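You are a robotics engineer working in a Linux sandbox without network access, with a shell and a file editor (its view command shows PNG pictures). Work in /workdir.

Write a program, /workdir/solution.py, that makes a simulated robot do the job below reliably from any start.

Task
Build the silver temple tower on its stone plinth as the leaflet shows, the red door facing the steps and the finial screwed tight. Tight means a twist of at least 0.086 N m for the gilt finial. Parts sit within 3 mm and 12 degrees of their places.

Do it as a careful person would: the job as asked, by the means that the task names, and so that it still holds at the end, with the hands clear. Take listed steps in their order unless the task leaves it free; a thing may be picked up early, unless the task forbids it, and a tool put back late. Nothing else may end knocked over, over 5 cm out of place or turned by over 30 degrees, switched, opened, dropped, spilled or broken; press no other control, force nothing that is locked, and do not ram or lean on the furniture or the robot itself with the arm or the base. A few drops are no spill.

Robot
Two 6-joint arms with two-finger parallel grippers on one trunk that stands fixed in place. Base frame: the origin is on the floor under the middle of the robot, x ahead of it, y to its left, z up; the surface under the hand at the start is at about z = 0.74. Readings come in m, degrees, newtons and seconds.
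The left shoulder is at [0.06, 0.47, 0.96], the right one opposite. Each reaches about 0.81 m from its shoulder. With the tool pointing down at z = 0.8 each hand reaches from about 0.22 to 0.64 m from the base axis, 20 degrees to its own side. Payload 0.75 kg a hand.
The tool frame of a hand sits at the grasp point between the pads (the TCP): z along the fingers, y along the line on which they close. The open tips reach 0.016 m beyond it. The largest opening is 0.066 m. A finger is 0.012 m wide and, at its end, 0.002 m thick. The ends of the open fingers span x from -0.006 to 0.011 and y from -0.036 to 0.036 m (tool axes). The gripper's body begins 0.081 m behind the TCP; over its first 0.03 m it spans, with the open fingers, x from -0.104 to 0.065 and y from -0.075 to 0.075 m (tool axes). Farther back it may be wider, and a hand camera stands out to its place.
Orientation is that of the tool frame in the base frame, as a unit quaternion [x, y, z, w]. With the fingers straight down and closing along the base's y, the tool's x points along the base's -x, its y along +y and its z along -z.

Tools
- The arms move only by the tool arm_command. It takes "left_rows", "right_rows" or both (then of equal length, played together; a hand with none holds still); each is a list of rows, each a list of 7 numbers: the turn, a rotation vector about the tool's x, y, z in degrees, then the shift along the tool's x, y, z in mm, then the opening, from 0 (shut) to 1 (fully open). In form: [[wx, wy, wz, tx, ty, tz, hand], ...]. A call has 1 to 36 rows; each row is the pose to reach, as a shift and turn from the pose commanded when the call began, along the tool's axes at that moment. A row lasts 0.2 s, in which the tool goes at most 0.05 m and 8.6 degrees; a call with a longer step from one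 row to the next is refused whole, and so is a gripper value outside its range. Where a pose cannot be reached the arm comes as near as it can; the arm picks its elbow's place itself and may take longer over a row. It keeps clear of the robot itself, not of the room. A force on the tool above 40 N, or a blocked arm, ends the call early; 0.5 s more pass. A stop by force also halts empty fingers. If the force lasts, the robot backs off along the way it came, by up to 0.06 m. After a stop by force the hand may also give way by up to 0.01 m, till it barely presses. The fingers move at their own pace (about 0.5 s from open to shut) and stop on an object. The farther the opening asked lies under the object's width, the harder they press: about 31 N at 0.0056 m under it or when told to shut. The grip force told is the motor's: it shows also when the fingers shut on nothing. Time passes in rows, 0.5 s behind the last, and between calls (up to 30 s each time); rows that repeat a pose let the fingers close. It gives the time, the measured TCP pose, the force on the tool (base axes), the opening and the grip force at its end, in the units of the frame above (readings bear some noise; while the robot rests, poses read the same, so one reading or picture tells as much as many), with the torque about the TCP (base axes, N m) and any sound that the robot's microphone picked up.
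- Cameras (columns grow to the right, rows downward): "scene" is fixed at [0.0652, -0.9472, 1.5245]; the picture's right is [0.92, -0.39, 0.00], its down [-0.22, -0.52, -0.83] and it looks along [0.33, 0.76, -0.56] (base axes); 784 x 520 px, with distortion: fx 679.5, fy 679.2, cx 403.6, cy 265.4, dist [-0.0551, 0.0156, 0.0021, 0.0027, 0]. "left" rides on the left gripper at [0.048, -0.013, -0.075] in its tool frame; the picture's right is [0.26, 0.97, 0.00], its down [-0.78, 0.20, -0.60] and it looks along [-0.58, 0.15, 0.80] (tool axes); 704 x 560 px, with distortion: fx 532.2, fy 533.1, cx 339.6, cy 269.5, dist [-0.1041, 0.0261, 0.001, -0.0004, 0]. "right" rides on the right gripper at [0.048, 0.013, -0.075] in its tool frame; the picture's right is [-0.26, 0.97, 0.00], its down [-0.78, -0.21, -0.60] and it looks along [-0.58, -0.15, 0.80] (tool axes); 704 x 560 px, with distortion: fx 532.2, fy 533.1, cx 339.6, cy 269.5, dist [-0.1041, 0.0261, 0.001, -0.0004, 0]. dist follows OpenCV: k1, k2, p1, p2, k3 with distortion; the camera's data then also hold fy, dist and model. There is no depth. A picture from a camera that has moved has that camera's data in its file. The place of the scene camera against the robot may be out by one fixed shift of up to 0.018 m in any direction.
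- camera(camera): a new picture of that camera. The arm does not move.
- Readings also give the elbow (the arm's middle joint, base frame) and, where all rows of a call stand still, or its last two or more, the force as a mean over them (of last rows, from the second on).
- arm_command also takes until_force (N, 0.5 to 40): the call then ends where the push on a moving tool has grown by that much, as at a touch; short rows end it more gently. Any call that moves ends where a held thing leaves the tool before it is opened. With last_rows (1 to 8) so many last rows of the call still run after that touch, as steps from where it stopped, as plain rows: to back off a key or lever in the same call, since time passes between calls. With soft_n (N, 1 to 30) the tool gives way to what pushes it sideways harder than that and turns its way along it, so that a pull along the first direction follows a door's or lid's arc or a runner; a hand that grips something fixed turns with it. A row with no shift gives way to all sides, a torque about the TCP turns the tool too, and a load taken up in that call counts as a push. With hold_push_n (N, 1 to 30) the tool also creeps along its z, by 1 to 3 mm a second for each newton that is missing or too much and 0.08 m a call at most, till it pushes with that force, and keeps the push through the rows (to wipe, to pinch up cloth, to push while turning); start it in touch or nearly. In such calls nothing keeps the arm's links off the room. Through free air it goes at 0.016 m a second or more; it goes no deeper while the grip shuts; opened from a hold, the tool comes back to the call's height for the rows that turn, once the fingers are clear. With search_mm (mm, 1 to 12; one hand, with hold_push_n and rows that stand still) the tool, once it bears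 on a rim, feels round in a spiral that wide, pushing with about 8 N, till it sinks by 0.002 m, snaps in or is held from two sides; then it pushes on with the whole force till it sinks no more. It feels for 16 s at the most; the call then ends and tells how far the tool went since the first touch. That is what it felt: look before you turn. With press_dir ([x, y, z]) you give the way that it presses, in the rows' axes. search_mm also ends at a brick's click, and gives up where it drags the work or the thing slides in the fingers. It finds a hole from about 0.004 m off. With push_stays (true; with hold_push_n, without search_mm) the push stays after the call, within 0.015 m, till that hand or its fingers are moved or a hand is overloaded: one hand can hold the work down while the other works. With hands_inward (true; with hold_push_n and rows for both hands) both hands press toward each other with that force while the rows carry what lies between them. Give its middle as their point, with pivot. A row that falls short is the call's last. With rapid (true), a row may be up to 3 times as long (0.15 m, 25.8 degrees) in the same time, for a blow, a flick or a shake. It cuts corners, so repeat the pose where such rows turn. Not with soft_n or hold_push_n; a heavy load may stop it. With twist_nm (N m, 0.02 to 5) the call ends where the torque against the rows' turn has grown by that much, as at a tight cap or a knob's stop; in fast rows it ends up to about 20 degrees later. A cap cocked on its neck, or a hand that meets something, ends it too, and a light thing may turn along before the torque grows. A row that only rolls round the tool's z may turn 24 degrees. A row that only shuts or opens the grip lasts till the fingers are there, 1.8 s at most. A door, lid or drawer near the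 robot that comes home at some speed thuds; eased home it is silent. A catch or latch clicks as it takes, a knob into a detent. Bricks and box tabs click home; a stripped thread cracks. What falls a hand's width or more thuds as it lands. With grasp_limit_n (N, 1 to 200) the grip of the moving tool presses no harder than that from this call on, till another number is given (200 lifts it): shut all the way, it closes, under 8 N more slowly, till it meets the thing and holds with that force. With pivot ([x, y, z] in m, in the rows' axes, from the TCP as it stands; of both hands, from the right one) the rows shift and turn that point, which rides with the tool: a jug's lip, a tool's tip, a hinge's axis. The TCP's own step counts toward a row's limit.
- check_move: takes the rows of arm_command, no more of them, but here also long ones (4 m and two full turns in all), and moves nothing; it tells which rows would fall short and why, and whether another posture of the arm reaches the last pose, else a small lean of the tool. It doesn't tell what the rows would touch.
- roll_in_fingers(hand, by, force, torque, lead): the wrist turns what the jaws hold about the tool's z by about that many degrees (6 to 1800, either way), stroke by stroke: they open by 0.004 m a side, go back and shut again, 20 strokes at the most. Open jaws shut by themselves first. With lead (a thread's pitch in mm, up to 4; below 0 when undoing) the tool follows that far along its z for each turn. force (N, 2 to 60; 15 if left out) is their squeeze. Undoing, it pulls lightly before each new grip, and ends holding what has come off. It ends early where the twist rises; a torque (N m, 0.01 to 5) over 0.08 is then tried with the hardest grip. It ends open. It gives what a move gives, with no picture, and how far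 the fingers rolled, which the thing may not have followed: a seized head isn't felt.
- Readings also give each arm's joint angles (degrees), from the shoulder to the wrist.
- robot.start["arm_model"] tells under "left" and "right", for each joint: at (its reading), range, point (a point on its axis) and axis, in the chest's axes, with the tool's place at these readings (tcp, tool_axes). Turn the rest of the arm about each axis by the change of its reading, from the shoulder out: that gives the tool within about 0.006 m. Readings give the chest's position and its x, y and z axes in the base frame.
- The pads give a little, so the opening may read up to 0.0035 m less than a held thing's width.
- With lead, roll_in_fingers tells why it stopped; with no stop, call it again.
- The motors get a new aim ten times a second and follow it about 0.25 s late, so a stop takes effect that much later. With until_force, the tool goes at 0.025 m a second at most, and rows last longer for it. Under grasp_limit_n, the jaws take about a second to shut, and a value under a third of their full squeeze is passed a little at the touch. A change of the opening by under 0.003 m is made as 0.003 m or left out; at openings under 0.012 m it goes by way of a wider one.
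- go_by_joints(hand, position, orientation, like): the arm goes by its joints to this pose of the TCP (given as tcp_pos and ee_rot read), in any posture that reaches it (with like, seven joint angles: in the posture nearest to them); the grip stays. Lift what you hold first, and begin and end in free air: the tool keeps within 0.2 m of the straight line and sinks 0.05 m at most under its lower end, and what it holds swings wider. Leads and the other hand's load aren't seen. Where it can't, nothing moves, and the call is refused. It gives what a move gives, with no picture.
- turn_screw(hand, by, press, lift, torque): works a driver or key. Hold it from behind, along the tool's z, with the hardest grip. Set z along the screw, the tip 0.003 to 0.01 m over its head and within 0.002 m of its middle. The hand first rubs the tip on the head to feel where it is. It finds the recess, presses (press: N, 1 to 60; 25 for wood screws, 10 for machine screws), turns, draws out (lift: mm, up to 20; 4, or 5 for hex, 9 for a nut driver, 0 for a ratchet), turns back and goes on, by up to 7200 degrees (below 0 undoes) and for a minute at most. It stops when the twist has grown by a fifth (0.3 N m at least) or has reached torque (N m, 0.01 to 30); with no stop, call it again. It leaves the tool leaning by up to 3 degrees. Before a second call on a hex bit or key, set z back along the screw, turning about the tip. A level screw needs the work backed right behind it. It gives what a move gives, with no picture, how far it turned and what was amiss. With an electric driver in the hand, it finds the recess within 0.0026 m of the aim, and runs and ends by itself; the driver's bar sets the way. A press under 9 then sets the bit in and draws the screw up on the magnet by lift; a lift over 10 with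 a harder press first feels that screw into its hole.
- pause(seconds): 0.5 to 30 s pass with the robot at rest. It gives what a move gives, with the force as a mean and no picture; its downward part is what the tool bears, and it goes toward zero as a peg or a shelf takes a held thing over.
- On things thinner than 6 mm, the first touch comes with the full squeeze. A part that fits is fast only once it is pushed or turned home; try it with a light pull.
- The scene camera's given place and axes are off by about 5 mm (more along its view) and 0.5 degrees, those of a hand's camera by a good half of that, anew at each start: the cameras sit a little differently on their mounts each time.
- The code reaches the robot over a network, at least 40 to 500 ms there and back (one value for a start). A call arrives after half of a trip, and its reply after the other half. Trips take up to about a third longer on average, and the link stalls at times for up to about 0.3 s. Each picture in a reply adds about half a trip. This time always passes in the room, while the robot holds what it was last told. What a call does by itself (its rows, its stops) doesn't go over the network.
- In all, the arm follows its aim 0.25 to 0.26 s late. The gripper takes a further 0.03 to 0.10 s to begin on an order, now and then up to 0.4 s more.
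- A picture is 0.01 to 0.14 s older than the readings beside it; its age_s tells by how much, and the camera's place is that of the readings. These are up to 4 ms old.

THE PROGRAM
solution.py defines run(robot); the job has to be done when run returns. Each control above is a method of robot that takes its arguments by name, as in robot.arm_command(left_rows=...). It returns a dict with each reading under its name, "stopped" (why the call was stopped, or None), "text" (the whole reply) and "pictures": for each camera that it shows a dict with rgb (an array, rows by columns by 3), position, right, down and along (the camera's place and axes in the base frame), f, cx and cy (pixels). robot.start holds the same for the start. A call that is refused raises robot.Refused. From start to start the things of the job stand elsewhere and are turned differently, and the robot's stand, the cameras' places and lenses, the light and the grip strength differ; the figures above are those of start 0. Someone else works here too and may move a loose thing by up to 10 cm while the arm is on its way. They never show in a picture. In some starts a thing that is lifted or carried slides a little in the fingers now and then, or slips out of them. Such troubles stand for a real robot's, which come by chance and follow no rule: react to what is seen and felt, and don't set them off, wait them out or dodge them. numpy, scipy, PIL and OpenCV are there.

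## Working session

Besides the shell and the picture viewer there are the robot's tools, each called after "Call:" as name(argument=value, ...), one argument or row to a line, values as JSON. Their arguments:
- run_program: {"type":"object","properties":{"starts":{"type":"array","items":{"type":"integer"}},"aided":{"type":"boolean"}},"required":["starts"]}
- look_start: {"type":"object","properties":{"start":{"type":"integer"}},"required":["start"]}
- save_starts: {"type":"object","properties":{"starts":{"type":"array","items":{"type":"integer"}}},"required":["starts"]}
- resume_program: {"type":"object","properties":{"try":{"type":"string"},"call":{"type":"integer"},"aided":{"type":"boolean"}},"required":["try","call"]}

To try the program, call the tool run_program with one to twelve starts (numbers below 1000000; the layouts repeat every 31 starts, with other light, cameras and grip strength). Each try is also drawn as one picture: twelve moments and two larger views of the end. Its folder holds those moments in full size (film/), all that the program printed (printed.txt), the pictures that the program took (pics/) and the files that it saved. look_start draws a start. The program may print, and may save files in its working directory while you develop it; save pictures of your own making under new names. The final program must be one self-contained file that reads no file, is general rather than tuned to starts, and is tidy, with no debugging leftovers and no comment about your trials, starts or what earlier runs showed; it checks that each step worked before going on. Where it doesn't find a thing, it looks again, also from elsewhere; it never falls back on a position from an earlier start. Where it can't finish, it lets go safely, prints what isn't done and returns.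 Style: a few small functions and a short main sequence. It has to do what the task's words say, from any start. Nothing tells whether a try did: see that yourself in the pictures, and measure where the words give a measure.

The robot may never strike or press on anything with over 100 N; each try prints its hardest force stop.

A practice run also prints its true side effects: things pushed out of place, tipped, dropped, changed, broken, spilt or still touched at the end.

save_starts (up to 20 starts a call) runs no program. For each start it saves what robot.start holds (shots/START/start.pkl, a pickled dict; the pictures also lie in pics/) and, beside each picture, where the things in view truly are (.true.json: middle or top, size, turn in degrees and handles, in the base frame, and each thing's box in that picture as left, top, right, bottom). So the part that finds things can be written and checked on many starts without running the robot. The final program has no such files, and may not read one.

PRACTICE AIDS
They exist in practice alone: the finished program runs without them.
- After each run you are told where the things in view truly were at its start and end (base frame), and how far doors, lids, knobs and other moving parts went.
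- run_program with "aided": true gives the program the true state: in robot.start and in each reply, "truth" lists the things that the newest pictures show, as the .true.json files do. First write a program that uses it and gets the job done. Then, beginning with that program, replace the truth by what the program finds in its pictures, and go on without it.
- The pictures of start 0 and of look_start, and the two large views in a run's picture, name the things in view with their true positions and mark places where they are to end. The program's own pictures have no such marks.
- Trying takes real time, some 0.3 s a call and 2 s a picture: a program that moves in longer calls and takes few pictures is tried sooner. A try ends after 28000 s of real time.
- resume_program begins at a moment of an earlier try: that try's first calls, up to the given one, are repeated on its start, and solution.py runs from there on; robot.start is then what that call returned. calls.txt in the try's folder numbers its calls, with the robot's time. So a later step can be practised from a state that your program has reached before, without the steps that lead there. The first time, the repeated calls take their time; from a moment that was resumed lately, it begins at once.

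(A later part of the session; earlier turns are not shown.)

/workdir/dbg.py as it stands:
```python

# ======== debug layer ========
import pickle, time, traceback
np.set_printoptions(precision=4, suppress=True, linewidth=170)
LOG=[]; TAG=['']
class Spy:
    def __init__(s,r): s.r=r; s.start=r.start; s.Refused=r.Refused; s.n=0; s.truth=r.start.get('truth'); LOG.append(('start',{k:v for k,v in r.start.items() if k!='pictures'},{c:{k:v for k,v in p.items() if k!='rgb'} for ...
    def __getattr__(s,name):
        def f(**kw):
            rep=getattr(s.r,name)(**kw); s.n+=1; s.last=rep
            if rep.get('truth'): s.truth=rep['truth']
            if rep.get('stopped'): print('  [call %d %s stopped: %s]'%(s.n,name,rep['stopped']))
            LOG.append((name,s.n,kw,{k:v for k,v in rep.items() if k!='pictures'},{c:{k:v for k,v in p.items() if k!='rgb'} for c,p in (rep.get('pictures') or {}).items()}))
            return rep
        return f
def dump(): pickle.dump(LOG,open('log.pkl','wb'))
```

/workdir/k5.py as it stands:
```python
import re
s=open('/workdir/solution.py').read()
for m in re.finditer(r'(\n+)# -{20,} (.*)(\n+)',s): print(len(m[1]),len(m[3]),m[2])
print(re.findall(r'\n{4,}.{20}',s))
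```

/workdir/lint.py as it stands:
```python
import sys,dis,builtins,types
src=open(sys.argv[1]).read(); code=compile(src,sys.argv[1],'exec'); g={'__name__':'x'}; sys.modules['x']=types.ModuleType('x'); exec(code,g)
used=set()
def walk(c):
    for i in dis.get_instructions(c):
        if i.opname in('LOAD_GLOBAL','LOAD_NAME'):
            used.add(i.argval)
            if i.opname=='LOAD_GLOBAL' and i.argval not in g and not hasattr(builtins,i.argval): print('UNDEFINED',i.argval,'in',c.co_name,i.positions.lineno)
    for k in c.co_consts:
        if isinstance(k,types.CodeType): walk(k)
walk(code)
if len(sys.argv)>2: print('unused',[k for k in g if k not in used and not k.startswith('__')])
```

```bash
cd /workdir && cat build.sh && cat pt.sh ps.sh
```

```text
#!/bin/bash
# no args: final build (debug lines with note( are stripped); with args: debug build
cd /workdir; export LC_ALL=C
if [ -z "$1" ]; then cat src/*.py | grep -v '^ *note(' > solution.py; else cat src/*.py dbg.py "$@" > solution.py; fi
python3 lint.py solution.py && wc -l solution.py
export OMP_NUM_THREADS=1; cd /workdir; rm -f v/f[0-9]*.png; L=${@:-$(seq 0 30)}
echo $L | tr ' ' '\n' | xargs -P2 -n1 python3 plantest.py > v/p1.txt 2>&1
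cat /workdir/v/p1.txt | sed -E 's/ [a-z]{3}[LR](37|40|33)( |$)/ . /g;s/ [a-z]{3}[LR](37|40|33)( |$)/ . /g;s/\. //g'
```

```bash
cd /workdir && ./build.sh && awk 'length>120' solution.py; python3 lint.py solution.py x; python3 k5.py; time bash pt.sh; bash ps.sh
```

```text
1487 solution.py
unused ['run']
3 2 poses and kinematics
3 2 arms and cameras
3 2 calibration on the parts' holes
3 2 shapes and their edges in pictures
3 2 the bench and ways across it
3 2 finding the things
3 2 planning how to carry things
3 2 picking up and setting down
3 2 threading parts onto the rod
3 2 screwing the finial tight
3 2 bringing the plinth within reach
3 2 the job
[]
0 10s relays 3 [[-0.04  0.04] r 0] spaL15* finR15* finR42* finL0
1 10s relays 2 [[-0.02  0.05] r 0] spaL15* finL42* finL0
2 10s relays 3 [[0.01 0.02] l 0] shrL15* finR15* finR42* finL0
3 12s relays 6 [[-0.06 -0.02] r 1] medR15* [[-0.06 -0.02] r 0] shrL15* medR15* spaL15* finL15* finL42* finR0
5 8s relays 2 [[-0.1   0.02] l 0] shrL46* finR42* finL0
4 13s relays 7 [[-0.08 -0.06] r 0] widL15* spaL15* medL15* spaL15* spaL15* croR15* finL42* finR0
6 13s relays 5 [[0  0.04] l 1] spaL15* [[0  0.04] l 0] shrL-20* widL15* spaL15* finL-46* finL0
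7 19s relays 10 [[-0.05 -0.02] r 1] widR15* [[-0.05 -0.02] r 0] terL15* shrL15* widL15* spaL15* medL-51s* spaL15* narL15* croL15* finL42* finR0
8 9s relays 3 shrL40* widR15* finL42* finR0
10 11s relays 2 [[-0.02  0.02] l 0] finR-33s* finR42* finR0
9 16s relays 6 widR15* spaL15* medL15* narR15* finL-18s* finR42* finL0
11 17s relays 7 [[-0.1   0.12] l 3] shrL15* [[-0.1   0.12] l 2] widL15* [[-0.1   0.12] l 1] narL15* [[-0.1   0.12] l 0] terR15* shrL15* finL15* finL42* finL0
12 13s relays 7 [[-0.08  0.01] l 0] terR15* shrL15* spaL0* widR15* narL0* croR15* finL42* finL0
13 14s relays 7 [[-0.01  0.04] l 0] terR15* widR15* medL15* narR15* spaR15* croR40* finL42* finL0
14 16s relays 5 [[-0.05  0.05] l 1] medL15* [[-0.05  0.05] l 0] shrL15* spaL36s* narL0* finL42* finL0
15 11s relays 3 [[-0.02  0.01] l 1] spaL15* [[-0.02  0.01] l 0] spaL0* finL-46* finL0
16 16s relays 8 [[-0.08  0.12] l 1] narL15* [[-0.08  0.12] l 0] terR15* shrR15* medR15* spaR-20* narR15* spaR15* finL42* finL0
17 14s relays 6 shrL15* widL15* spaL15* spaR36s* spaL15* finL42* finR0
18 15s relays 7 [[-0.05 -0.02] l 1] spaR15* [[-0.05 -0.02] l 0] shrL15* widR-3* spaL0* narL15* finL15* finL42* finR0
19 13s relays 5 [[-0.02 -0.04] l 1] narR15* [[-0.02 -0.04] l 0] shrL15* narR15* finL15* finL42* finR0
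20 10s relays 6 [[0  0.02] l 0] terR15* narR15* narR15* croR15* finL30* finL42* finL0
21 15s relays 4 [[-0.06 -0.09] l 1] narR15* [[-0.06 -0.09] l 0] spaL0* narL-51s* finL-46* finR0
22 12s relays 6 [[-0.05  0.01] l 0] shrR15* spaL15* spaL-20* narR-51s* finR15* finR42* finL0
23 11s relays 3 [[-0.01 -0.02] r 0] spaR-51s* finR15* finR42* finR0
24 15s relays 7 [[0.04 0.04] l 1] narR-20* [[0.04 0.04] l 0] shrL15* widR-18* spaR30* medL-20* spaL15* finL42* finL0
25 13s relays 10 [[-0.04  0.11] l 1] widL15* [[-0.04  0.11] l 0] terR15* shrL15* widR15* spaR30* narR15* spaR15* croR15* finL15* finL-46* finL0
26 13s relays 7 [[-0.02  0.11] l 0] terR15* shrR15* widR15* narR15* narR15* croR-51s* finL42* finL0
28 8s relays 2 [[-0.01  0.01] l 0] shrL15* finR42* finL0
27 17s relays 11 [[-0.16 -0.09] r 1] widR15* [[-0.16 -0.09] r 0] shrL15* widL15* spaR15* medL15* spaL15* narL15* spaL15* narL15* finR30* finR42* finR0
29 12s relays 3 [[-0.04  0.09] r 1] medL15* [[-0.04  0.09] r 0] shrL15* finR42* finL0
30 14s relays 4 [[-0.1   0.01] l 2] widL15* [[-0.1   0.01] l 1] narL15* [[-0.1   0.01] l 0] finR15* finL42* finL0
real	3m31.638s
user	6m47.320s
sys	0m7.912s
```

```bash
cd /workdir && cp -r src src_032 && cat src/a0_head.py src/a1_const.py src/b1_geom.py src/b2_hand.py src/c_arm.py
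```

```text
"""Builds the silver temple tower: threads each part onto the plinth's rod, then screws the finial on.

Lengths are in metres, angles in degrees, poses are 4x4 matrices in the base frame. The arms'
readings are some degrees out, so each arm is first calibrated on the holes of the parts.
"""
import copy
import itertools
from contextlib import suppress
from dataclasses import dataclass, replace

import cv2
import numpy as np
from numpy.linalg import inv, norm
from scipy.optimize import least_squares, linear_sum_assignment
from scipy.spatial.transform import Rotation

UP = np.array([0, 0, 1.0])

# The arms.
UPPER_ARM, FOREARM, HAND = 0.30594, 0.3, 0.2
CRANK = 11.31  # angle by which the upper arm is offset from its joint's reading
SENSE = {"left": np.array([-1, 1, 1, -1, 1, -1]), "right": np.ones(6)}
LOWEST, HIGHEST = np.array([-60, -95, 26, -160, 15, -173]), np.array([125, 69.5, 160, 160, 123, 173])
SLACK = np.array([0.03, 0.08, 0.06, 0.12, 0.1, 0.2])  # joint steps too small to ask for
WIDEST = 0.066  # the gripper's full opening
REACH = 0.53  # how far from its shoulder a hand can stand upright over the rod
REST = np.array([5, -35, 110, 0, 80, 0.0])
SURVEY = np.array([[30, 3, 81, 5, 73, 153], [66, 16, 69, -1, 69, 136], [-9, -5, 103, 53, 82, 76],
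                   [53, 14, 79, 5, 113, 32], [30, 23, 64, 29, 111, 7], [60, 7, 76, -30, 102, -98],
                   [25, 2, 86, -27, 77, -99], [51, 17, 85, -47, 63, -119], [63, -2, 97, -33, 42, -144.0]])
# How far out the readings may be: six joints, the shoulder's shift and lean, the camera's shift and turn.
DOUBT = np.r_[1, 1, 1, 3, 1.5, 3, [0.004] * 3, 0.4, 0.4, 0.002, 0.002, 0.004, [0.25] * 3]

# The table, its map, and the plate of the robot's stand that overhangs it.
TABLE = 0.74
CELL = 0.002
TRACE = 0.0005  # map height of places that the hands may pass but where nothing may be put
STAND_FRONT, STAND_BOTTOM, STAND_TOP = 0.176, 0.775, 0.833

# Seeing: the width of the parts' holes, grades of an outline's fit, and colours as weights of red, green and blue.
HOLE = 0.007
FAINT, CRISP = 0.1, 0.38
GILT, GREY, RED = np.float32([[0, 1, -1], [-1, 0, 1], [1, -2, 1]])

# Carrying: heights over the table, and tilts of the hand; on the rod it leans so that the rod passes it.
HOVER, ABOVE = 0.06, 0.24
TABLE_TILTS, ROD_TILTS, RIGHTING_TILTS = (15, 0, 30, 40, -20, 46, -48), (37, 40, 33), (42, -46)
FINE_TILTS = sorted(range(-51, 49, 3), key=abs)

# Screwing: one stroke of the wrist, the hand's height and opening, and twists in N m.
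STROKE, GRIP_HEIGHT, AJAR = 336, 0.2305, 0.038
BEARING, TIGHT = 0.04, 0.086


# ---------------------------------------------------------------- poses and kinematics

def spin(axis, degrees):
    """Turn about the axis 0, 1 or 2; an array of angles gives an array of poses."""
    angle = np.radians(degrees)
    i, j = (axis + 1) % 3, (axis + 2) % 3
    pose = np.zeros(np.shape(angle) + (4, 4)) + np.eye(4)
    pose[..., i, i] = pose[..., j, j] = np.cos(angle)
    pose[..., j, i], pose[..., i, j] = np.sin(angle), -np.sin(angle)
    return pose


def shift(x=0.0, y=0.0, z=0.0):
    pose = np.zeros(np.broadcast(x, y, z).shape + (4, 4)) + np.eye(4)
    pose[..., 0, 3], pose[..., 1, 3], pose[..., 2, 3] = x, y, z
    return pose


def nudge(six):
    """Pose from a shift and a rotation vector; an array of those gives an array of poses."""
    six = np.asarray(six, float)
    pose = np.zeros(six.shape[:-1] + (4, 4)) + np.eye(4)
    pose[..., :3, 3], pose[..., :3, :3] = six[..., :3], Rotation.from_rotvec(np.radians(six[..., 3:])).as_matrix()
    return pose


def between(a, b):
    """Shift and rotation vector that lead from pose a to pose b, along a's axes."""
    step = inv(a) @ b
    return np.r_[step[:3, 3], Rotation.from_matrix(step[:3, :3]).as_rotvec(degrees=True)]


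def carry(pose, points):
    return np.asarray(points) @ np.swapaxes(pose[..., :3, :3], -1, -2) + pose[..., None, :3, 3]


def standing(x, y, yaw, z=TABLE):
    return shift(x, y, z) @ spin(2, yaw)


def yaw_of(pose):
    return np.degrees(np.arctan2(pose[1, 0], pose[0, 0]))


def pointing(azimuth, tilt):
    """Tool turn with level pads; with a tilt above 0 the fingers lean toward the azimuth, camera on top."""
    return spin(2, azimuth) @ spin(0, 180) @ spin(1, tilt)


def links(side, joints):
    """Poses of the forearm's end and of the tool, relative to the shoulder."""
    q = np.moveaxis(np.asarray(joints) * SENSE[side], -1, 0)
    wrist = (spin(2, q[0]) @ spin(1, q[1] + CRANK) @ shift(z=UPPER_ARM)
             @ spin(1, q[2] - CRANK) @ shift(z=FOREARM))
    return wrist, wrist @ spin(2, q[3]) @ spin(1, q[4]) @ spin(2, q[5]) @ shift(z=HAND)


def solve(side, tool):
    """Joint angles for tool poses relative to the shoulder; out of reach the elbow comes out straight."""
    x, y, z = np.moveaxis((tool @ [0, 0, -HAND, 1])[..., :3], -1, 0)
    far, odd = norm([x, y, z], axis=0), UPPER_ARM ** 2 - FOREARM ** 2
    waist, line = np.degrees([np.arctan2(y, x), np.arctan2(np.hypot(x, y), z)])
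    cosines = [(far ** 2 + odd) / (2 * UPPER_ARM * far), (far ** 2 - odd) / (2 * FOREARM * far)]
    up, down = np.degrees(np.arccos(np.clip(cosines, -1, 1)))
    m = np.moveaxis(spin(1, -line - down) @ spin(2, -waist) @ tool, (-2, -1), (0, 1))
    wrist = np.arctan2(m[1, 2], m[0, 2]), np.arccos(np.clip(m[2, 2], -1, 1)), np.arctan2(m[2, 1], -m[2, 0])
    return np.stack([waist, line - up - CRANK, up + down + CRANK, *np.degrees(wrist)], -1) * SENSE[side]


def leeway(joints):
    """How far the joints are from their nearest limit; a straight elbow is shunned twice as widely."""
    return np.minimum((joints - LOWEST) * [1, 1, 0.5, 1, 1, 1], HIGHEST - joints).min(-1)


def box_points(low, high, spacing=0.015):
    """Points on the faces of a box."""
    axes = [np.linspace(a, b, int((b - a) / spacing) + 2) for a, b in zip(low, high)]
    points = np.array(list(itertools.product(*axes)))
    return points[((points == low) | (points == high)).any(1)]


def fingers(opening):
    """Points on the two fingers, in the tool frame."""
    back = np.linspace(0, 0.08, 13)
    return np.array([[(0.003 + x * (0.006 + 0.21 * b), side * (opening / 2 + y), 0.016 - b)
                      for b in back for x in (-1, 0, 1) for y in (0.09 * b, 0.003 + 0.43 * b)] for side in (-1, 1)])


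GRIPPER = np.vstack([box_points((-0.03, -0.075, -0.115), (0.035, 0.075, -0.081)),
                     box_points((-0.104, -0.024, -0.135), (-0.03, 0.024, -0.096)),
                     box_points((0.045, -0.022, -0.092), (0.066, 0.022, -0.072)),
                     box_points((-0.035, -0.035, -0.235), (0.035, 0.035, -0.115), 0.025)])
SLEEVE = box_points((-0.035, -0.04, -0.28), (0.035, 0.04, 0), 0.03)


# ---------------------------------------------------------------- arms and cameras

class Mishap(Exception):
    """A step that did not work out and has to be tried afresh."""


def camera_pose(picture):
    pose = shift(*picture["position"])
    pose[:3, :3] = Rotation.from_matrix(np.c_[picture["right"], picture["down"], picture["along"]]).as_matrix()
    return pose


def stairs(start, path):
    """The path with shoulder and elbow rising and sinking together while the arm is nearly straight.

    Where they turn against each other there, their friction alone can read as a stopping force.
    """
    both, steps = np.array([0, 1, 1, 0, 0, 0]), []
    for a, b in zip([start, *path], path):
        points = np.linspace(a, b, int(abs(b - a)[1:3].max() / 5) + 2)
        for here, there in zip(points, points[1:]):
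            if min(here[2], there[2]) < 55 and np.prod((there - here)[1:3]) < 0:
                high = np.where(both, np.minimum(here, there), here)
                steps += list(np.repeat([here - 0.2 * both, high - 0.4 * both, high - 0.2 * both], 2, 0))
            steps += [there, there]
    return steps


class Arm:
    """One arm, driven in joint space, with its calibration and the play of its joints."""

    def __init__(self, robot, side):
        self.robot, self.side = robot, side
        self.shoulder = shift(*np.add(robot.start["chest position"], robot.start["arm_model"][side]["point"][1]))
        self.fault = np.zeros(len(DOUBT))
        self.learnt = np.zeros((2, 6))
        self.grip, self.held, self.origin = WIDEST, None, None
        self.mount = inv(self.read(robot.start)) @ camera_pose(robot.start["pictures"][side])
        self.aim = self.goal = self.joints

    def read(self, reply):
        pose = links(self.side, np.delete(reply[f"{self.side}_joint angles"], 2))[1]
        pose[:3, 3] = reply[f"{self.side}_tcp_pos"]
        self.joints = solve(self.side, inv(self.shoulder) @ pose)
        self.opening = reply[f"{self.side}_opening"]
        return pose

    def root(self):
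        return self.shoulder @ nudge(np.r_[self.fault[6:11], 0])

    def tool(self, joints=None):
        """True pose of the tool at these joint readings."""
        return self.root() @ links(self.side, (self.joints if joints is None else joints) + self.fault[:6])[1]

    def camera(self, joints=None):
        return self.tool(joints) @ self.mount @ nudge(self.fault[11:])

    def joints_for(self, pose):
        return solve(self.side, inv(self.root()) @ pose) - self.fault[:6]

    def play(self, joints):
        """By how much the command has to lead each joint, going down and going up; load widens it."""
        upper, fore = np.sin(np.radians([joints[1] + CRANK, joints[1] + joints[2]]))
        return self.learnt + [[-0.13, -0.8 - 1.6 * upper - 0.75 * fore, -0.15 - 0.62 * fore, -0.18, -0.18, -0.15],
                              [0.13, 0.25 - 0.48 * upper - 0.2 * fore, 0.25 - 0.28 * fore, 0.18, 0.18, 0.15]]

    def look(self):
        return View(self, self.robot.camera(camera=self.side)["pictures"][self.side])

    def send(self, aims, **options):
        """Plays one row for each set of joint angles."""
        here = links(self.side, self.aim)[1]
        steps = [between(here, pose) for pose in links(self.side, aims)[1]]
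        rows = [np.r_[step[3:], step[:3] * 1000, min(self.grip / WIDEST, 1)].tolist() for step in steps]
        reply = self.robot.arm_command(**{f"{self.side}_rows": rows}, **options)
        self.read(reply)
        self.aim = aims[-1]
        if reply["stopped"]:
            self.aim = self.goal = self.joints
            raise Mishap(reply["stopped"])
        if "out of reach" in reply["text"]:
            self.anchor()
        return reply

    def anchor(self):
        """Commands the present pose outright, if the robot allows it, so that later rows count from a known one."""
        self.goal, aim = self.joints, self.joints + self.play(self.joints).mean(0)
        pose = self.shoulder @ links(self.side, aim)[1]
        with suppress(self.robot.Refused):
            self.read(self.robot.go_by_joints(
                hand=self.side, position=pose[:3, 3].tolist(), like=np.insert(aim, 2, 0).tolist(),
                orientation=Rotation.from_matrix(pose[:3, :3]).as_quat().tolist()))
            self.aim = aim

    def follow(self, path, stride=0.04, learn=False, retries=4):
        """Runs through joint positions, leading each joint by its play, which is learnt on the way."""
        aims, legs, here, lead, sense = [self.aim], [0], self.joints, self.aim - self.joints, np.full(6, -1)
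        for leg, joints in enumerate(path):
            moving = abs(joints - here) > SLACK
            sense = np.where(moving, joints > here, sense)
            lead = np.where(moving, self.play(joints)[sense, range(6)], lead)
            here = np.where(moving, joints, here)
            aims += list(self.rows_between(aims[-1], here + lead, stride))
            legs += [leg] * (len(aims) - len(legs))
        rows = np.array(aims[1:] + aims[-1:] * 3)
        try:
            for first in range(0, len(rows), 20):
                self.send(rows[first:first + 20])
        except Mishap as stop:
            if not retries or self.joints[2] > 65 or "force" not in str(stop):
                raise
            self.anchor()
            rest = path[legs[abs(aims - self.aim).max(1).argmin()]:]
            return self.follow(stairs(self.joints, rest), stride, retries=retries - 1)
        self.goal = path[-1]
        for joint in np.flatnonzero((sense >= 0) & learn):
            self.learnt[sense[joint], joint] += np.clip(here[joint] - self.joints[joint], -0.3, 0.3) * 0.6

    def roll(self, joints, step):
        """Rolls the wrist in such steps, the other joints in the middle of their play; gives the torque against it."""
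        rolls = np.linspace(self.aim[5], joints[5], int(abs(joints[5] - self.aim[5]) / step) + 2)
        others = (joints + self.play(joints).mean(0))[:5]
        reply = self.send(np.array([np.r_[others, roll] for roll in np.r_[rolls, rolls[-1]]]))
        self.goal = joints
        return -links(self.side, self.joints)[1][:3, 2] @ reply[f"{self.side}_wrist_torque"]

    def dip(self, depth):
        """Lowers the tool by turning the shoulder alone, which at the shoulder's height leads straight down."""
        self.goal = self.joints + np.eye(6)[1] * np.degrees(depth / norm((self.tool() - self.root())[:2, 3]))
        play = self.play(self.goal)
        start, end = self.joints + play.mean(0), self.goal + play.mean(0)
        start[1], end[1] = self.joints[1] + play[1, 1], self.goal[1] + play[1, 1]
        self.send(np.vstack([np.linspace(start, end, 5), [end] * 3]))

    def rows_between(self, start, end, stride):
        for count in itertools.count(1):
            aims = np.linspace(start, end, count + 1)
            poses = links(self.side, aims)[1]
            steps = inv(poses[:-1]) @ poses[1:]
            turns = Rotation.from_matrix(steps[:, :3, :3]).magnitude()
            if norm(steps[:, :3, 3], axis=1).max() < stride and np.degrees(turns.max()) < 8.3:
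                return aims[1:]

    def line(self, start, end, stride=0.012):
        """Joint positions along a straight way between two poses."""
        step = between(start, end)
        count = int(max(norm(step[:3]) / stride, norm(step[3:]) / 5)) + 1
        return self.joints_for(start @ nudge(np.linspace(0, step, count + 1)[1:]))

    def glide(self, pose, stride=0.012):
        self.follow(self.line(self.tool(self.goal), pose, stride))

    def settle(self, pose, tolerance=0.0005, tries=6):
        """Corrects until the tool stands over the pose."""
        for _ in range(tries):
            error = pose[:3, 3] - self.tool()[:3, 3]
            if norm(error * [1, 1, 0.5]) < tolerance:
                break
            self.follow([self.joints_for(pose)], learn=True)

    def set_grip(self, width, **options):
        self.grip = width
        self.send(np.array([self.aim] * 3), **options)


class View:
    """A picture of a hand's camera; its pose follows the arm's calibration."""

    def __init__(self, arm, picture):
        self.arm, self.rgb, self.dist = arm, picture["rgb"], np.array(picture["dist"], float)
        self.matrix = np.array([[picture["f"], 0, picture["cx"]], [0, picture["fy"], picture["cy"]], [0, 0, 1]])
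        self.joints = solve(arm.side, inv(arm.shoulder) @ camera_pose(picture) @ inv(arm.mount))
        self.tones = cv2.GaussianBlur(np.log(self.rgb + np.float32(25)), (0, 0), 0.9)
        self.place()
        self.open = np.pad(np.ones(np.subtract(self.rgb.shape[:2], 8), np.float32), 4)
        for finger in carry(arm.tool(self.joints), fingers(arm.opening)):
            self.hide(finger)

    def hide(self, points):
        """Leaves out the part of the picture that a body with these corners covers."""
        points = carry(inv(self.pose), points)
        pixels = (points / points[:, 2:] @ self.matrix.T)[points[:, 2] > 0.02, :2]
        cv2.fillConvexPoly(self.open, cv2.convexHull(pixels.astype(np.int32)), 0)

    def place(self):
        self.pose = self.arm.camera(self.joints)
        self.eye = self.pose[:3, 3]

    def project(self, points):
        """Pixels of points in the base frame; those far outside the picture get negative ones."""
        x, y, z = np.moveaxis((points - self.eye) @ self.pose[:3, :3], -1, 0)
        behind = np.hypot(x, y) > 1.1 * z
        x, y = x / np.maximum(z, 1e-3), y / np.maximum(z, 1e-3)
        (k1, k2, p1, p2, k3), r = self.dist, x * x + y * y
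        gain = 1 + r * (k1 + r * (k2 + r * k3)) + 2 * (p1 * y + p2 * x)
        pixels = np.stack([x * gain + p2 * r, y * gain + p1 * r], -1) * self.matrix.diagonal()[:2]
        return np.where(behind[..., None], -99.0, pixels + self.matrix[:2, 2])

    def shows(self, point):
        return sample(self.open, self.project(point)) > 0.5

    def cast(self, pixels, z):
        """Points at the height z that these pixels show."""
        flat = cv2.undistortPoints(np.reshape(pixels, (-1, 1, 2)).astype(float), self.matrix, self.dist)[:, 0]
        rays = np.c_[flat, np.ones(len(flat))] @ self.pose[:3, :3].T
        return self.eye + rays * ((z - self.eye[2]) / rays[:, 2])[:, None]
```

```bash
cd /workdir && cat src/f_bench.py src/h_plan.py src/i_moves.py
```

```text
# ---------------------------------------------------------------- the bench and ways across it

@dataclass(eq=False)
class Thing:
    shape: Shape
    pose: np.ndarray
    door_known: bool = False
    sure: bool = True

    def corners(self):
        half, height = self.shape.half, self.shape.height
        return carry(self.pose, list(itertools.product((-half, half), (-half, half), (0, height))))

    def middle(self):
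        return self.corners().mean(0)

    def lying(self):
        return abs(self.pose[2, 2]) < 0.7

    def overturned(self):
        return self.pose[2, 2] < -0.2


def footprint(plinth):
    return np.vstack([Thing(SLAB, plinth).corners(), carry(plinth, STEPS)])


def lifted(tools, opening, height=HOVER):
    """Tool poses raised by this height; from under the edge of the robot's stand they also draw outward."""
    outward = np.clip(2 * (STAND_FRONT + 0.01 + 0.6 * opening - tools[..., 0, 3]), 0, 0.07)
    return shift(x=outward * (tools[..., 2, 3] < TABLE + 0.035) * height / HOVER, z=height) @ tools


def cells(points):
    """Rows and columns of the table's map for these points."""
    index = ((points[..., :2] - PLANE[0, 0, :2]) / CELL).round().astype(np.int32)
    return tuple(np.moveaxis(np.clip(index, 0, np.subtract(PLANE.shape[:2], 1)), -1, 0))


def paint(image, points, value):
    cv2.fillConvexPoly(image, cv2.convexHull(np.column_stack(cells(points)[::-1]).astype(np.int32)), float(value))


def disc(radius):
    return cv2.getStructuringElement(cv2.MORPH_ELLIPSE, (2 * round(radius / CELL) + 1,) * 2)


class Heights:
    """How high things reach over the table, for keeping the arms clear of them."""

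    def __init__(self, bench, *without, tower=True):
        self.ground, self.map, self.grown = bench.ground, bench.ground.copy(), {}
        solids = [thing.corners() for thing in bench.things if thing not in without]
        if tower:
            solids += [Thing(SLAB, bench.plinth).corners(), carry(bench.plinth, STEPS),
                       carry(bench.plinth, box_points((-0.03, -0.03, 0), (0.03, 0.03, bench.level()), 1)),
                       carry(bench.plinth, box_points((-0.005, -0.005, 0), (0.005, 0.005, bench.summit()), 1))]
        for corners in sorted(solids, key=lambda points: points[:, 2].max()):
            paint(self.map, corners, corners[:, 2].max())

    def under(self, points, margin):
        """The greatest height within the margin around each point."""
        if margin not in self.grown:
            self.grown[margin] = cv2.dilate(self.map, disc(margin))
        return self.grown[margin][cells(points)]

    def avoids(self, points, beside, above):
        """For each set of points, whether it keeps these distances from everything, the robot's stand included."""
        x, z = points[..., 0], points[..., 2]
        at_stand = (x < STAND_FRONT + beside + 0.002) & (z > STAND_BOTTOM) & (z < STAND_TOP + above)
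        return ((z > self.under(points, beside) + above) & ~at_stand).all(-1)

    def clear(self, arm, joints, opening, roomy=False):
        """For each joint position, whether the arm can take it without touching anything."""
        fine = leeway(joints) > 0
        wrist, tool = (arm.root() @ pose for pose in links(arm.side, joints[fine] + arm.fault[:6]))
        body = np.concatenate([carry(tool, GRIPPER), carry(wrist, SLEEVE)], 1)
        tips = fingers(opening).reshape(-1, 3)
        tips = carry(tool, np.vstack([tips, arm.held.corners()]) if roomy and arm.held else tips)
        margins = ((0.022, 0.02), (0.02, 0.02)) if roomy else ((0.01, 0.005), (0.002, 0))
        fine[fine] = self.avoids(body, *margins[0]) & self.avoids(tips, *margins[1])
        return fine

    def ease(self, arm, tools, opening, rise=HOVER):
        """For each tool pose, how freely the arm comes down to it from that much higher; 0 where it cannot."""
        heights = np.linspace(0, rise, int(rise / 0.05) + 2)
        joints = arm.joints_for(np.array([lifted(tools.reshape(-1, 4, 4), opening, height) for height in heights]))
        ease = np.clip(leeway(joints).min(0), 0, 12) * (np.ptp(joints, axis=0).max(-1) < 90)
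        for level in joints:
            ease[ease > 0] *= self.clear(arm, level[ease > 0], opening)
        return ease

    def exposure(self, points):
        """For each point, from 0 to 1, how near it is to the table's edge or to other people's things."""
        bare = cv2.morphologyEx(np.uint8(self.ground < TABLE + TRACE / 2), cv2.MORPH_CLOSE, disc(0.014))
        return np.clip(1 - cv2.distanceTransform(bare, cv2.DIST_L2, 3)[cells(points)] * CELL / 0.1, 0, 1)

    def way(self, arm, start, end):
        """Joint positions of a clear way, lifted at both ends as far as is needed; a load stays over the table."""
        def leg(a, b, roomy):
            return self.clear(arm, np.linspace(a, b, int(abs(b - a).max() / 1.5) + 2)[1:], arm.grip, roomy).all()

        def exits(joints):
            lifted = joints + [[waist, -lift, bend, 0, 0, 0] for lift, bend, waist in itertools.product(
                (0, 6, 14, 25, 40), (0, 12, -12), (0, 8, -8))]
            return [via for via in lifted[self.clear(arm, lifted, arm.grip, True)] if leg(joints, via, False)]

        start = start.clip(LOWEST + 0.1, HIGHEST - 0.1)
        pairs = itertools.product(exits(start) or exits(start - [0, 4, 0, 0, 0, 0]), exits(end))
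        pairs = np.reshape(list(pairs), (-1, 2, 6))
        costs = abs(pairs - [start, end]).sum((1, 2))
        if arm.held:
            costs += 150 * self.exposure(arm.tool(np.linspace(pairs[:, 0], pairs[:, 1], 7))[..., 3]).mean(0)
        for a, b in pairs[np.argsort(costs, kind="stable")]:
            if leg(a, b, True):
                return [a, b, end]
        raise Mishap(f"no clear way for the {arm.side} arm")


class Bench:
    """What is known of the arms and of the job's things."""

    def __init__(self, robot):
        self.robot, self.arms = robot, [Arm(robot, side) for side in ("left", "right")]
        self.todo = TOWER + [FINIAL]
        self.things, self.plinth, self.ground = [], None, None
        self.surveyed = self.placed = self.upset = self.tight = False
        self.mishaps = []

    def retries(self):
        """How many mishaps there have been at the present stage."""
        return self.mishaps.count(len(self.todo))

    def varied(self, choices):
        """The choices in their order, or in another one for each retry."""
        order = np.random.default_rng(self.retries()).permutation(len(choices))
        return [choices[k] for k in order] if self.retries() else choices

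    def level(self):
        """Height of the tower so far."""
        return SLAB.height + sum(shape.height for shape in TOWER[:len(TOWER) + 1 - len(self.todo)])

    def summit(self):
        return STUD.height if len(self.todo) > 1 else self.level() + FINIAL.height

    def travel(self, arm, joints):
        """Moves one arm to a joint position, after sending the other one to rest."""
        for mover in sorted(self.arms, key=lambda each: each is arm):
            goal = joints if mover is arm else REST
            if abs(goal - mover.goal).max() > 3:
                mover.learnt /= 2
                mover.follow([goal] if self.ground is None else Heights(self).way(mover, mover.goal, goal))


# ---------------------------------------------------------------- planning how to carry things

@dataclass
class Move:
    """A way to carry a thing: the arm, the tool's pose in the thing's frame, and the pose the thing is to get."""
    arm: Arm
    hand: np.ndarray
    opening: float
    askew: bool = False
    goal: np.ndarray = None
    ease: float = 12


def hold(thing, azimuth, tilt, short=0.0):
    """Tool pose in the thing's frame, with the fingertips just clear of the table and of the plane of its foot.

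    A short hold takes a standing thing only by the part that is nearest to the hand.
    """
    tool, shape = pointing(azimuth, tilt), thing.shape
    tips = carry(tool, [[-0.003, 0, 0.016], [0.009, 0, 0.016]])
    axis, foot = thing.pose[:3, 2], thing.pose[:3, 3]
    widest = carry(thing.pose, shape.outline[shape.outline[:, 0] == shape.half])[:, 2].min()
    spot = np.r_[foot[:2], max(widest, TABLE + (0.008 if shape is SHRINE else 0.002)) - tips[:, 2].min()]
    if thing.lying():
        spot[:2] += axis[:2] / norm(axis[:2]) ** 2 * (0.0015 - ((spot + tips - foot) @ axis).min())
    elif shape is FINIAL:
        spot[:2] -= tool[:2, 2] * short * 0.02
    else:
        spot[:2] -= (tips.mean(0) + (tips[0] - tips[1]) * np.clip(tilt / 110, -0.35, 0.35))[:2]
        spot[:2] -= tool[:2, 2] * short * shape.half
    return inv(thing.pose) @ shift(*spot) @ tool


def holds(bench, thing, tilts, skews=(0,), room=0.014, short=0.0):
    """The ways of holding the thing, with so much room between the open pads, as moves without a goal."""
    if thing.lying():
        azimuths = yaw_of(thing.pose @ spin(1, -90)) + np.array([0, 180])
    else:
        azimuths = yaw_of(thing.pose) + np.arange(0, 360, 30 if thing.shape.round else 90)
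    widths = [2 * thing.shape.half * abs(spin(2, skew)[0, :2]).sum() for skew in skews]
    return [Move(arm, hold(thing, azimuth + skew, tilt, short), min(width + room, WIDEST), skew != 0 or short > 0)
            for skew, width in zip(skews, widths) if width < WIDEST - 0.007
            for tilt in tilts for azimuth in azimuths for arm in bench.arms]


def takeable(heights, thing, moves):
    """Those of the moves that can begin where the thing is, the easy ones first."""
    ease = [min(heights.ease(move.arm, thing.pose @ move.hand, move.opening)[0], move.ease, 6) for move in moves]
    return [moves[k] for k in np.argsort(np.negative(ease), kind="stable") if ease[k]]


def grasps(bench, heights, thing):
    """The ways of taking the thing where it is: the usual ones or else ever more awkward ones, more with each retry."""
    awkward = [(FINE_TILTS, {skew, -skew}, 0.01, short) for short in (0, 0.45) for skew in (0, 9, 18, 27, 36)]
    moves = []
    for manner in [(TABLE_TILTS,), *awkward]:
        moves += takeable(heights, thing, holds(bench, thing, *manner))
        if len(moves) > 3 * bench.retries():
            break
    return moves


def toward(heights, moves, goals, rise=HOVER):
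    """Each of the moves that reaches one of the goals, led to the first goal that it reaches with ease."""
    for move in moves:
        for some in np.array_split(goals, len(goals) // 300 + 1):
            ease = heights.ease(move.arm, some @ move.hand, move.opening, rise)
            if ease.any():
                yield replace(move, goal=some[ease.argmax()], ease=ease.max())
                break


def free_poses(heights, thing):
    """The thing's pose carried to free spots of the table, the nearest first, in all turns."""
    spots, (x, y, _) = table_grid(0.025, 0).reshape(-1, 3), thing.middle()
    spots = spots[np.argsort(norm(spots - thing.middle(), axis=1))]
    turns = spin(2, np.arange(0, 360, 24)) @ shift(-x, -y) @ thing.pose
    poses = (shift(spots[:, 0], spots[:, 1])[:, None] @ turns).reshape(-1, 4, 4)
    half, height = thing.shape.half, thing.shape.height
    body = carry(poses, box_points((-half, -half, 0), (half, half, height), 0.025))
    return poses[heights.under(body, 0.016).max(1) < TABLE + TRACE / 2]


def starts_for(heights, thing, moves):
    """The free poses from which one of the moves could begin."""
    poses = free_poses(heights, thing)
    fine = np.zeros(len(poses), bool)
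    for move in moves:
        fine[~fine] = heights.ease(move.arm, poses[~fine] @ move.hand, move.opening) > 5
    return poses[fine]


def first_move(bench, heights, thing, moves):
    """One of the moves if it can begin where the thing is, or else one that takes it nearer to such a start."""
    for move in takeable(heights, thing, bench.varied(moves)):
        return move
    firsts = bench.varied(grasps(bench, heights, thing))
    for _ in range(2 if firsts else 0):
        starts = starts_for(heights, thing, moves)
        for move in toward(heights, firsts, starts):
            return move
        moves = list(toward(heights, holds(bench, thing, TABLE_TILTS), starts))
    raise Mishap(f"the {thing.shape.name} cannot be taken where it is")


def topplings(bench, heights, thing):
    """The moves that tip an overturned thing most of the way back, to be let go a little above a free spot."""
    spots = free_poses(heights, Thing(TERRACE, standing(*thing.middle()[:2], 0)))
    releases = spots @ shift(z=0.052) @ pointing(0, -75)
    moves = [led for move in holds(bench, thing, (50, 45))
             for led in toward(heights, [move], releases @ inv(move.hand))]
    return [move for move in moves if move.goal[2, 2] > 0.5]


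def toward_rod(bench, thing):
    """The next move that takes the thing onto the rod or nearer to that; a lying finial is stood up first."""
    heights, upright = Heights(bench, thing), thing
    if thing.overturned():
        return first_move(bench, heights, thing, topplings(bench, heights, thing))
    if thing.lying():
        upright = Thing(thing.shape, standing(*thing.middle()[:2], 0))
    turns = np.arange(0, 360, 30 if thing.shape is FINIAL else 360 if thing.shape is SHRINE else 90)
    goals = bench.plinth @ standing(0, 0, turns, bench.level())
    moves = holds(bench, upright, (0,) if thing.shape is FINIAL else ROD_TILTS)
    moves = list(toward(Heights(bench, thing, tower=False), moves, goals, ABOVE - bench.level()))
    moves = [move for move in moves if move.ease > 7] or moves
    if thing.lying():
        moves = list(toward(heights, holds(bench, thing, RIGHTING_TILTS), starts_for(heights, upright, moves)))
    return first_move(bench, heights, thing, moves)


def aside(bench, thing, allowed):
    """The next move that takes the thing to a free spot of which the function allows the pose."""
    heights = Heights(bench, thing)
    poses = free_poses(heights, thing)
    moves = list(toward(heights, holds(bench, thing, TABLE_TILTS), poses[allowed(poses)]))
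    return first_move(bench, heights, thing, moves)


# ---------------------------------------------------------------- picking up and setting down

def check_grip(arm, shape, askew=False):
    if not 2 * shape.half - 0.005 < arm.opening < 2 * shape.half * (1.42 if askew else 1) + 0.003:
        raise Mishap(f"the {shape.name} is not between the pads, which are {arm.opening * 1000:.0f} mm apart")


def check_hold(arm):
    """Measures how the thing lies between the pads, and gives the view with the thing left out."""
    held = arm.held
    check_grip(arm, held.shape)
    view = arm.look()
    tool = arm.tool(view.joints)
    across = abs(held.pose[1, :3]).argmax()
    steps = np.r_[[0.0012] * 3, 0, 0, 0]
    steps[across], steps[3 + across] = 0.0003, 2
    pose, quality = held.shape.fit([view], tool @ held.pose, steps, own_axes=True)
    note('held', (between(tool @ held.pose, pose) * [1e3, 1e3, 1e3, 1, 1, 1]).round(1), round(quality, 2))
    if quality < (CRISP if held.shape is FINIAL else FAINT):
        raise Mishap(f"the {held.shape.name} has shifted in the fingers")
    held.pose = inv(tool) @ pose
    view.hide(carry(tool, held.corners()))
    return view


def pick(bench, thing, move):
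    """Takes a close look at the thing, grips it and lifts it a little."""
    arm = move.arm
    hover = lifted(thing.pose @ move.hand, move.opening)
    if hover[2, 0] < -0.1:
        eyes = carry(shift(*thing.middle()) @ spin(2, np.arange(0, 360, 60)), [[0.05, 0, 0.17], [0.1, 0, 0.25]])
        view = look_at(bench, thing.middle(), eyes.swapaxes(0, 1).reshape(-1, 3))
    else:
        bench.travel(arm, arm.joints_for(hover))
        view = arm.look()
    thing.pose = refit(thing.shape, view, thing.pose)
    grasp, opening = thing.pose @ move.hand, move.opening
    bench.travel(arm, arm.joints_for(lifted(grasp, opening)))
    arm.set_grip(opening)
    for height in (0.012, 0):
        arm.glide(lifted(grasp, opening, height))
        arm.settle(lifted(grasp, opening, height), 0.001, 4)
    note('at grasp', (between(grasp, arm.tool()) * [1e3, 1e3, 1e3, 1, 1, 1]).round(1))
    miss = between(arm.tool(), grasp)[:3]
    if norm(miss) > 0.005:
        raise Mishap(f"the hand does not get to the {thing.shape.name}")
    arm.set_grip(0)
    check_grip(arm, thing.shape, move.askew)
    arm.held, arm.origin = Thing(thing.shape, shift(miss[0], 0, miss[2]) @ inv(move.hand), thing.door_known), thing.pose
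    bench.things.remove(thing)
    arm.glide(lifted(grasp, opening))


def let_go(arm, rise):
    """Opens the fingers and draws the hand straight up."""
    arm.set_grip(min(arm.opening + 0.016, WIDEST))
    arm.held = None
    arm.glide(shift(z=rise) @ arm.tool(arm.goal), 0.02)
    arm.set_grip(WIDEST)


def set_down(bench, arm, goal):
    bench.travel(arm, arm.joints_for(shift(z=HOVER) @ goal @ inv(arm.held.pose)))
    check_grip(arm, arm.held.shape, askew=True)
    for height in (0.012, 0):
        release = shift(z=height) @ goal @ inv(arm.held.pose)
        arm.glide(release)
        arm.settle(release, 0.001, 2)
    bench.things.append(Thing(arm.held.shape, goal, arm.held.door_known))
    let_go(arm, HOVER)
```

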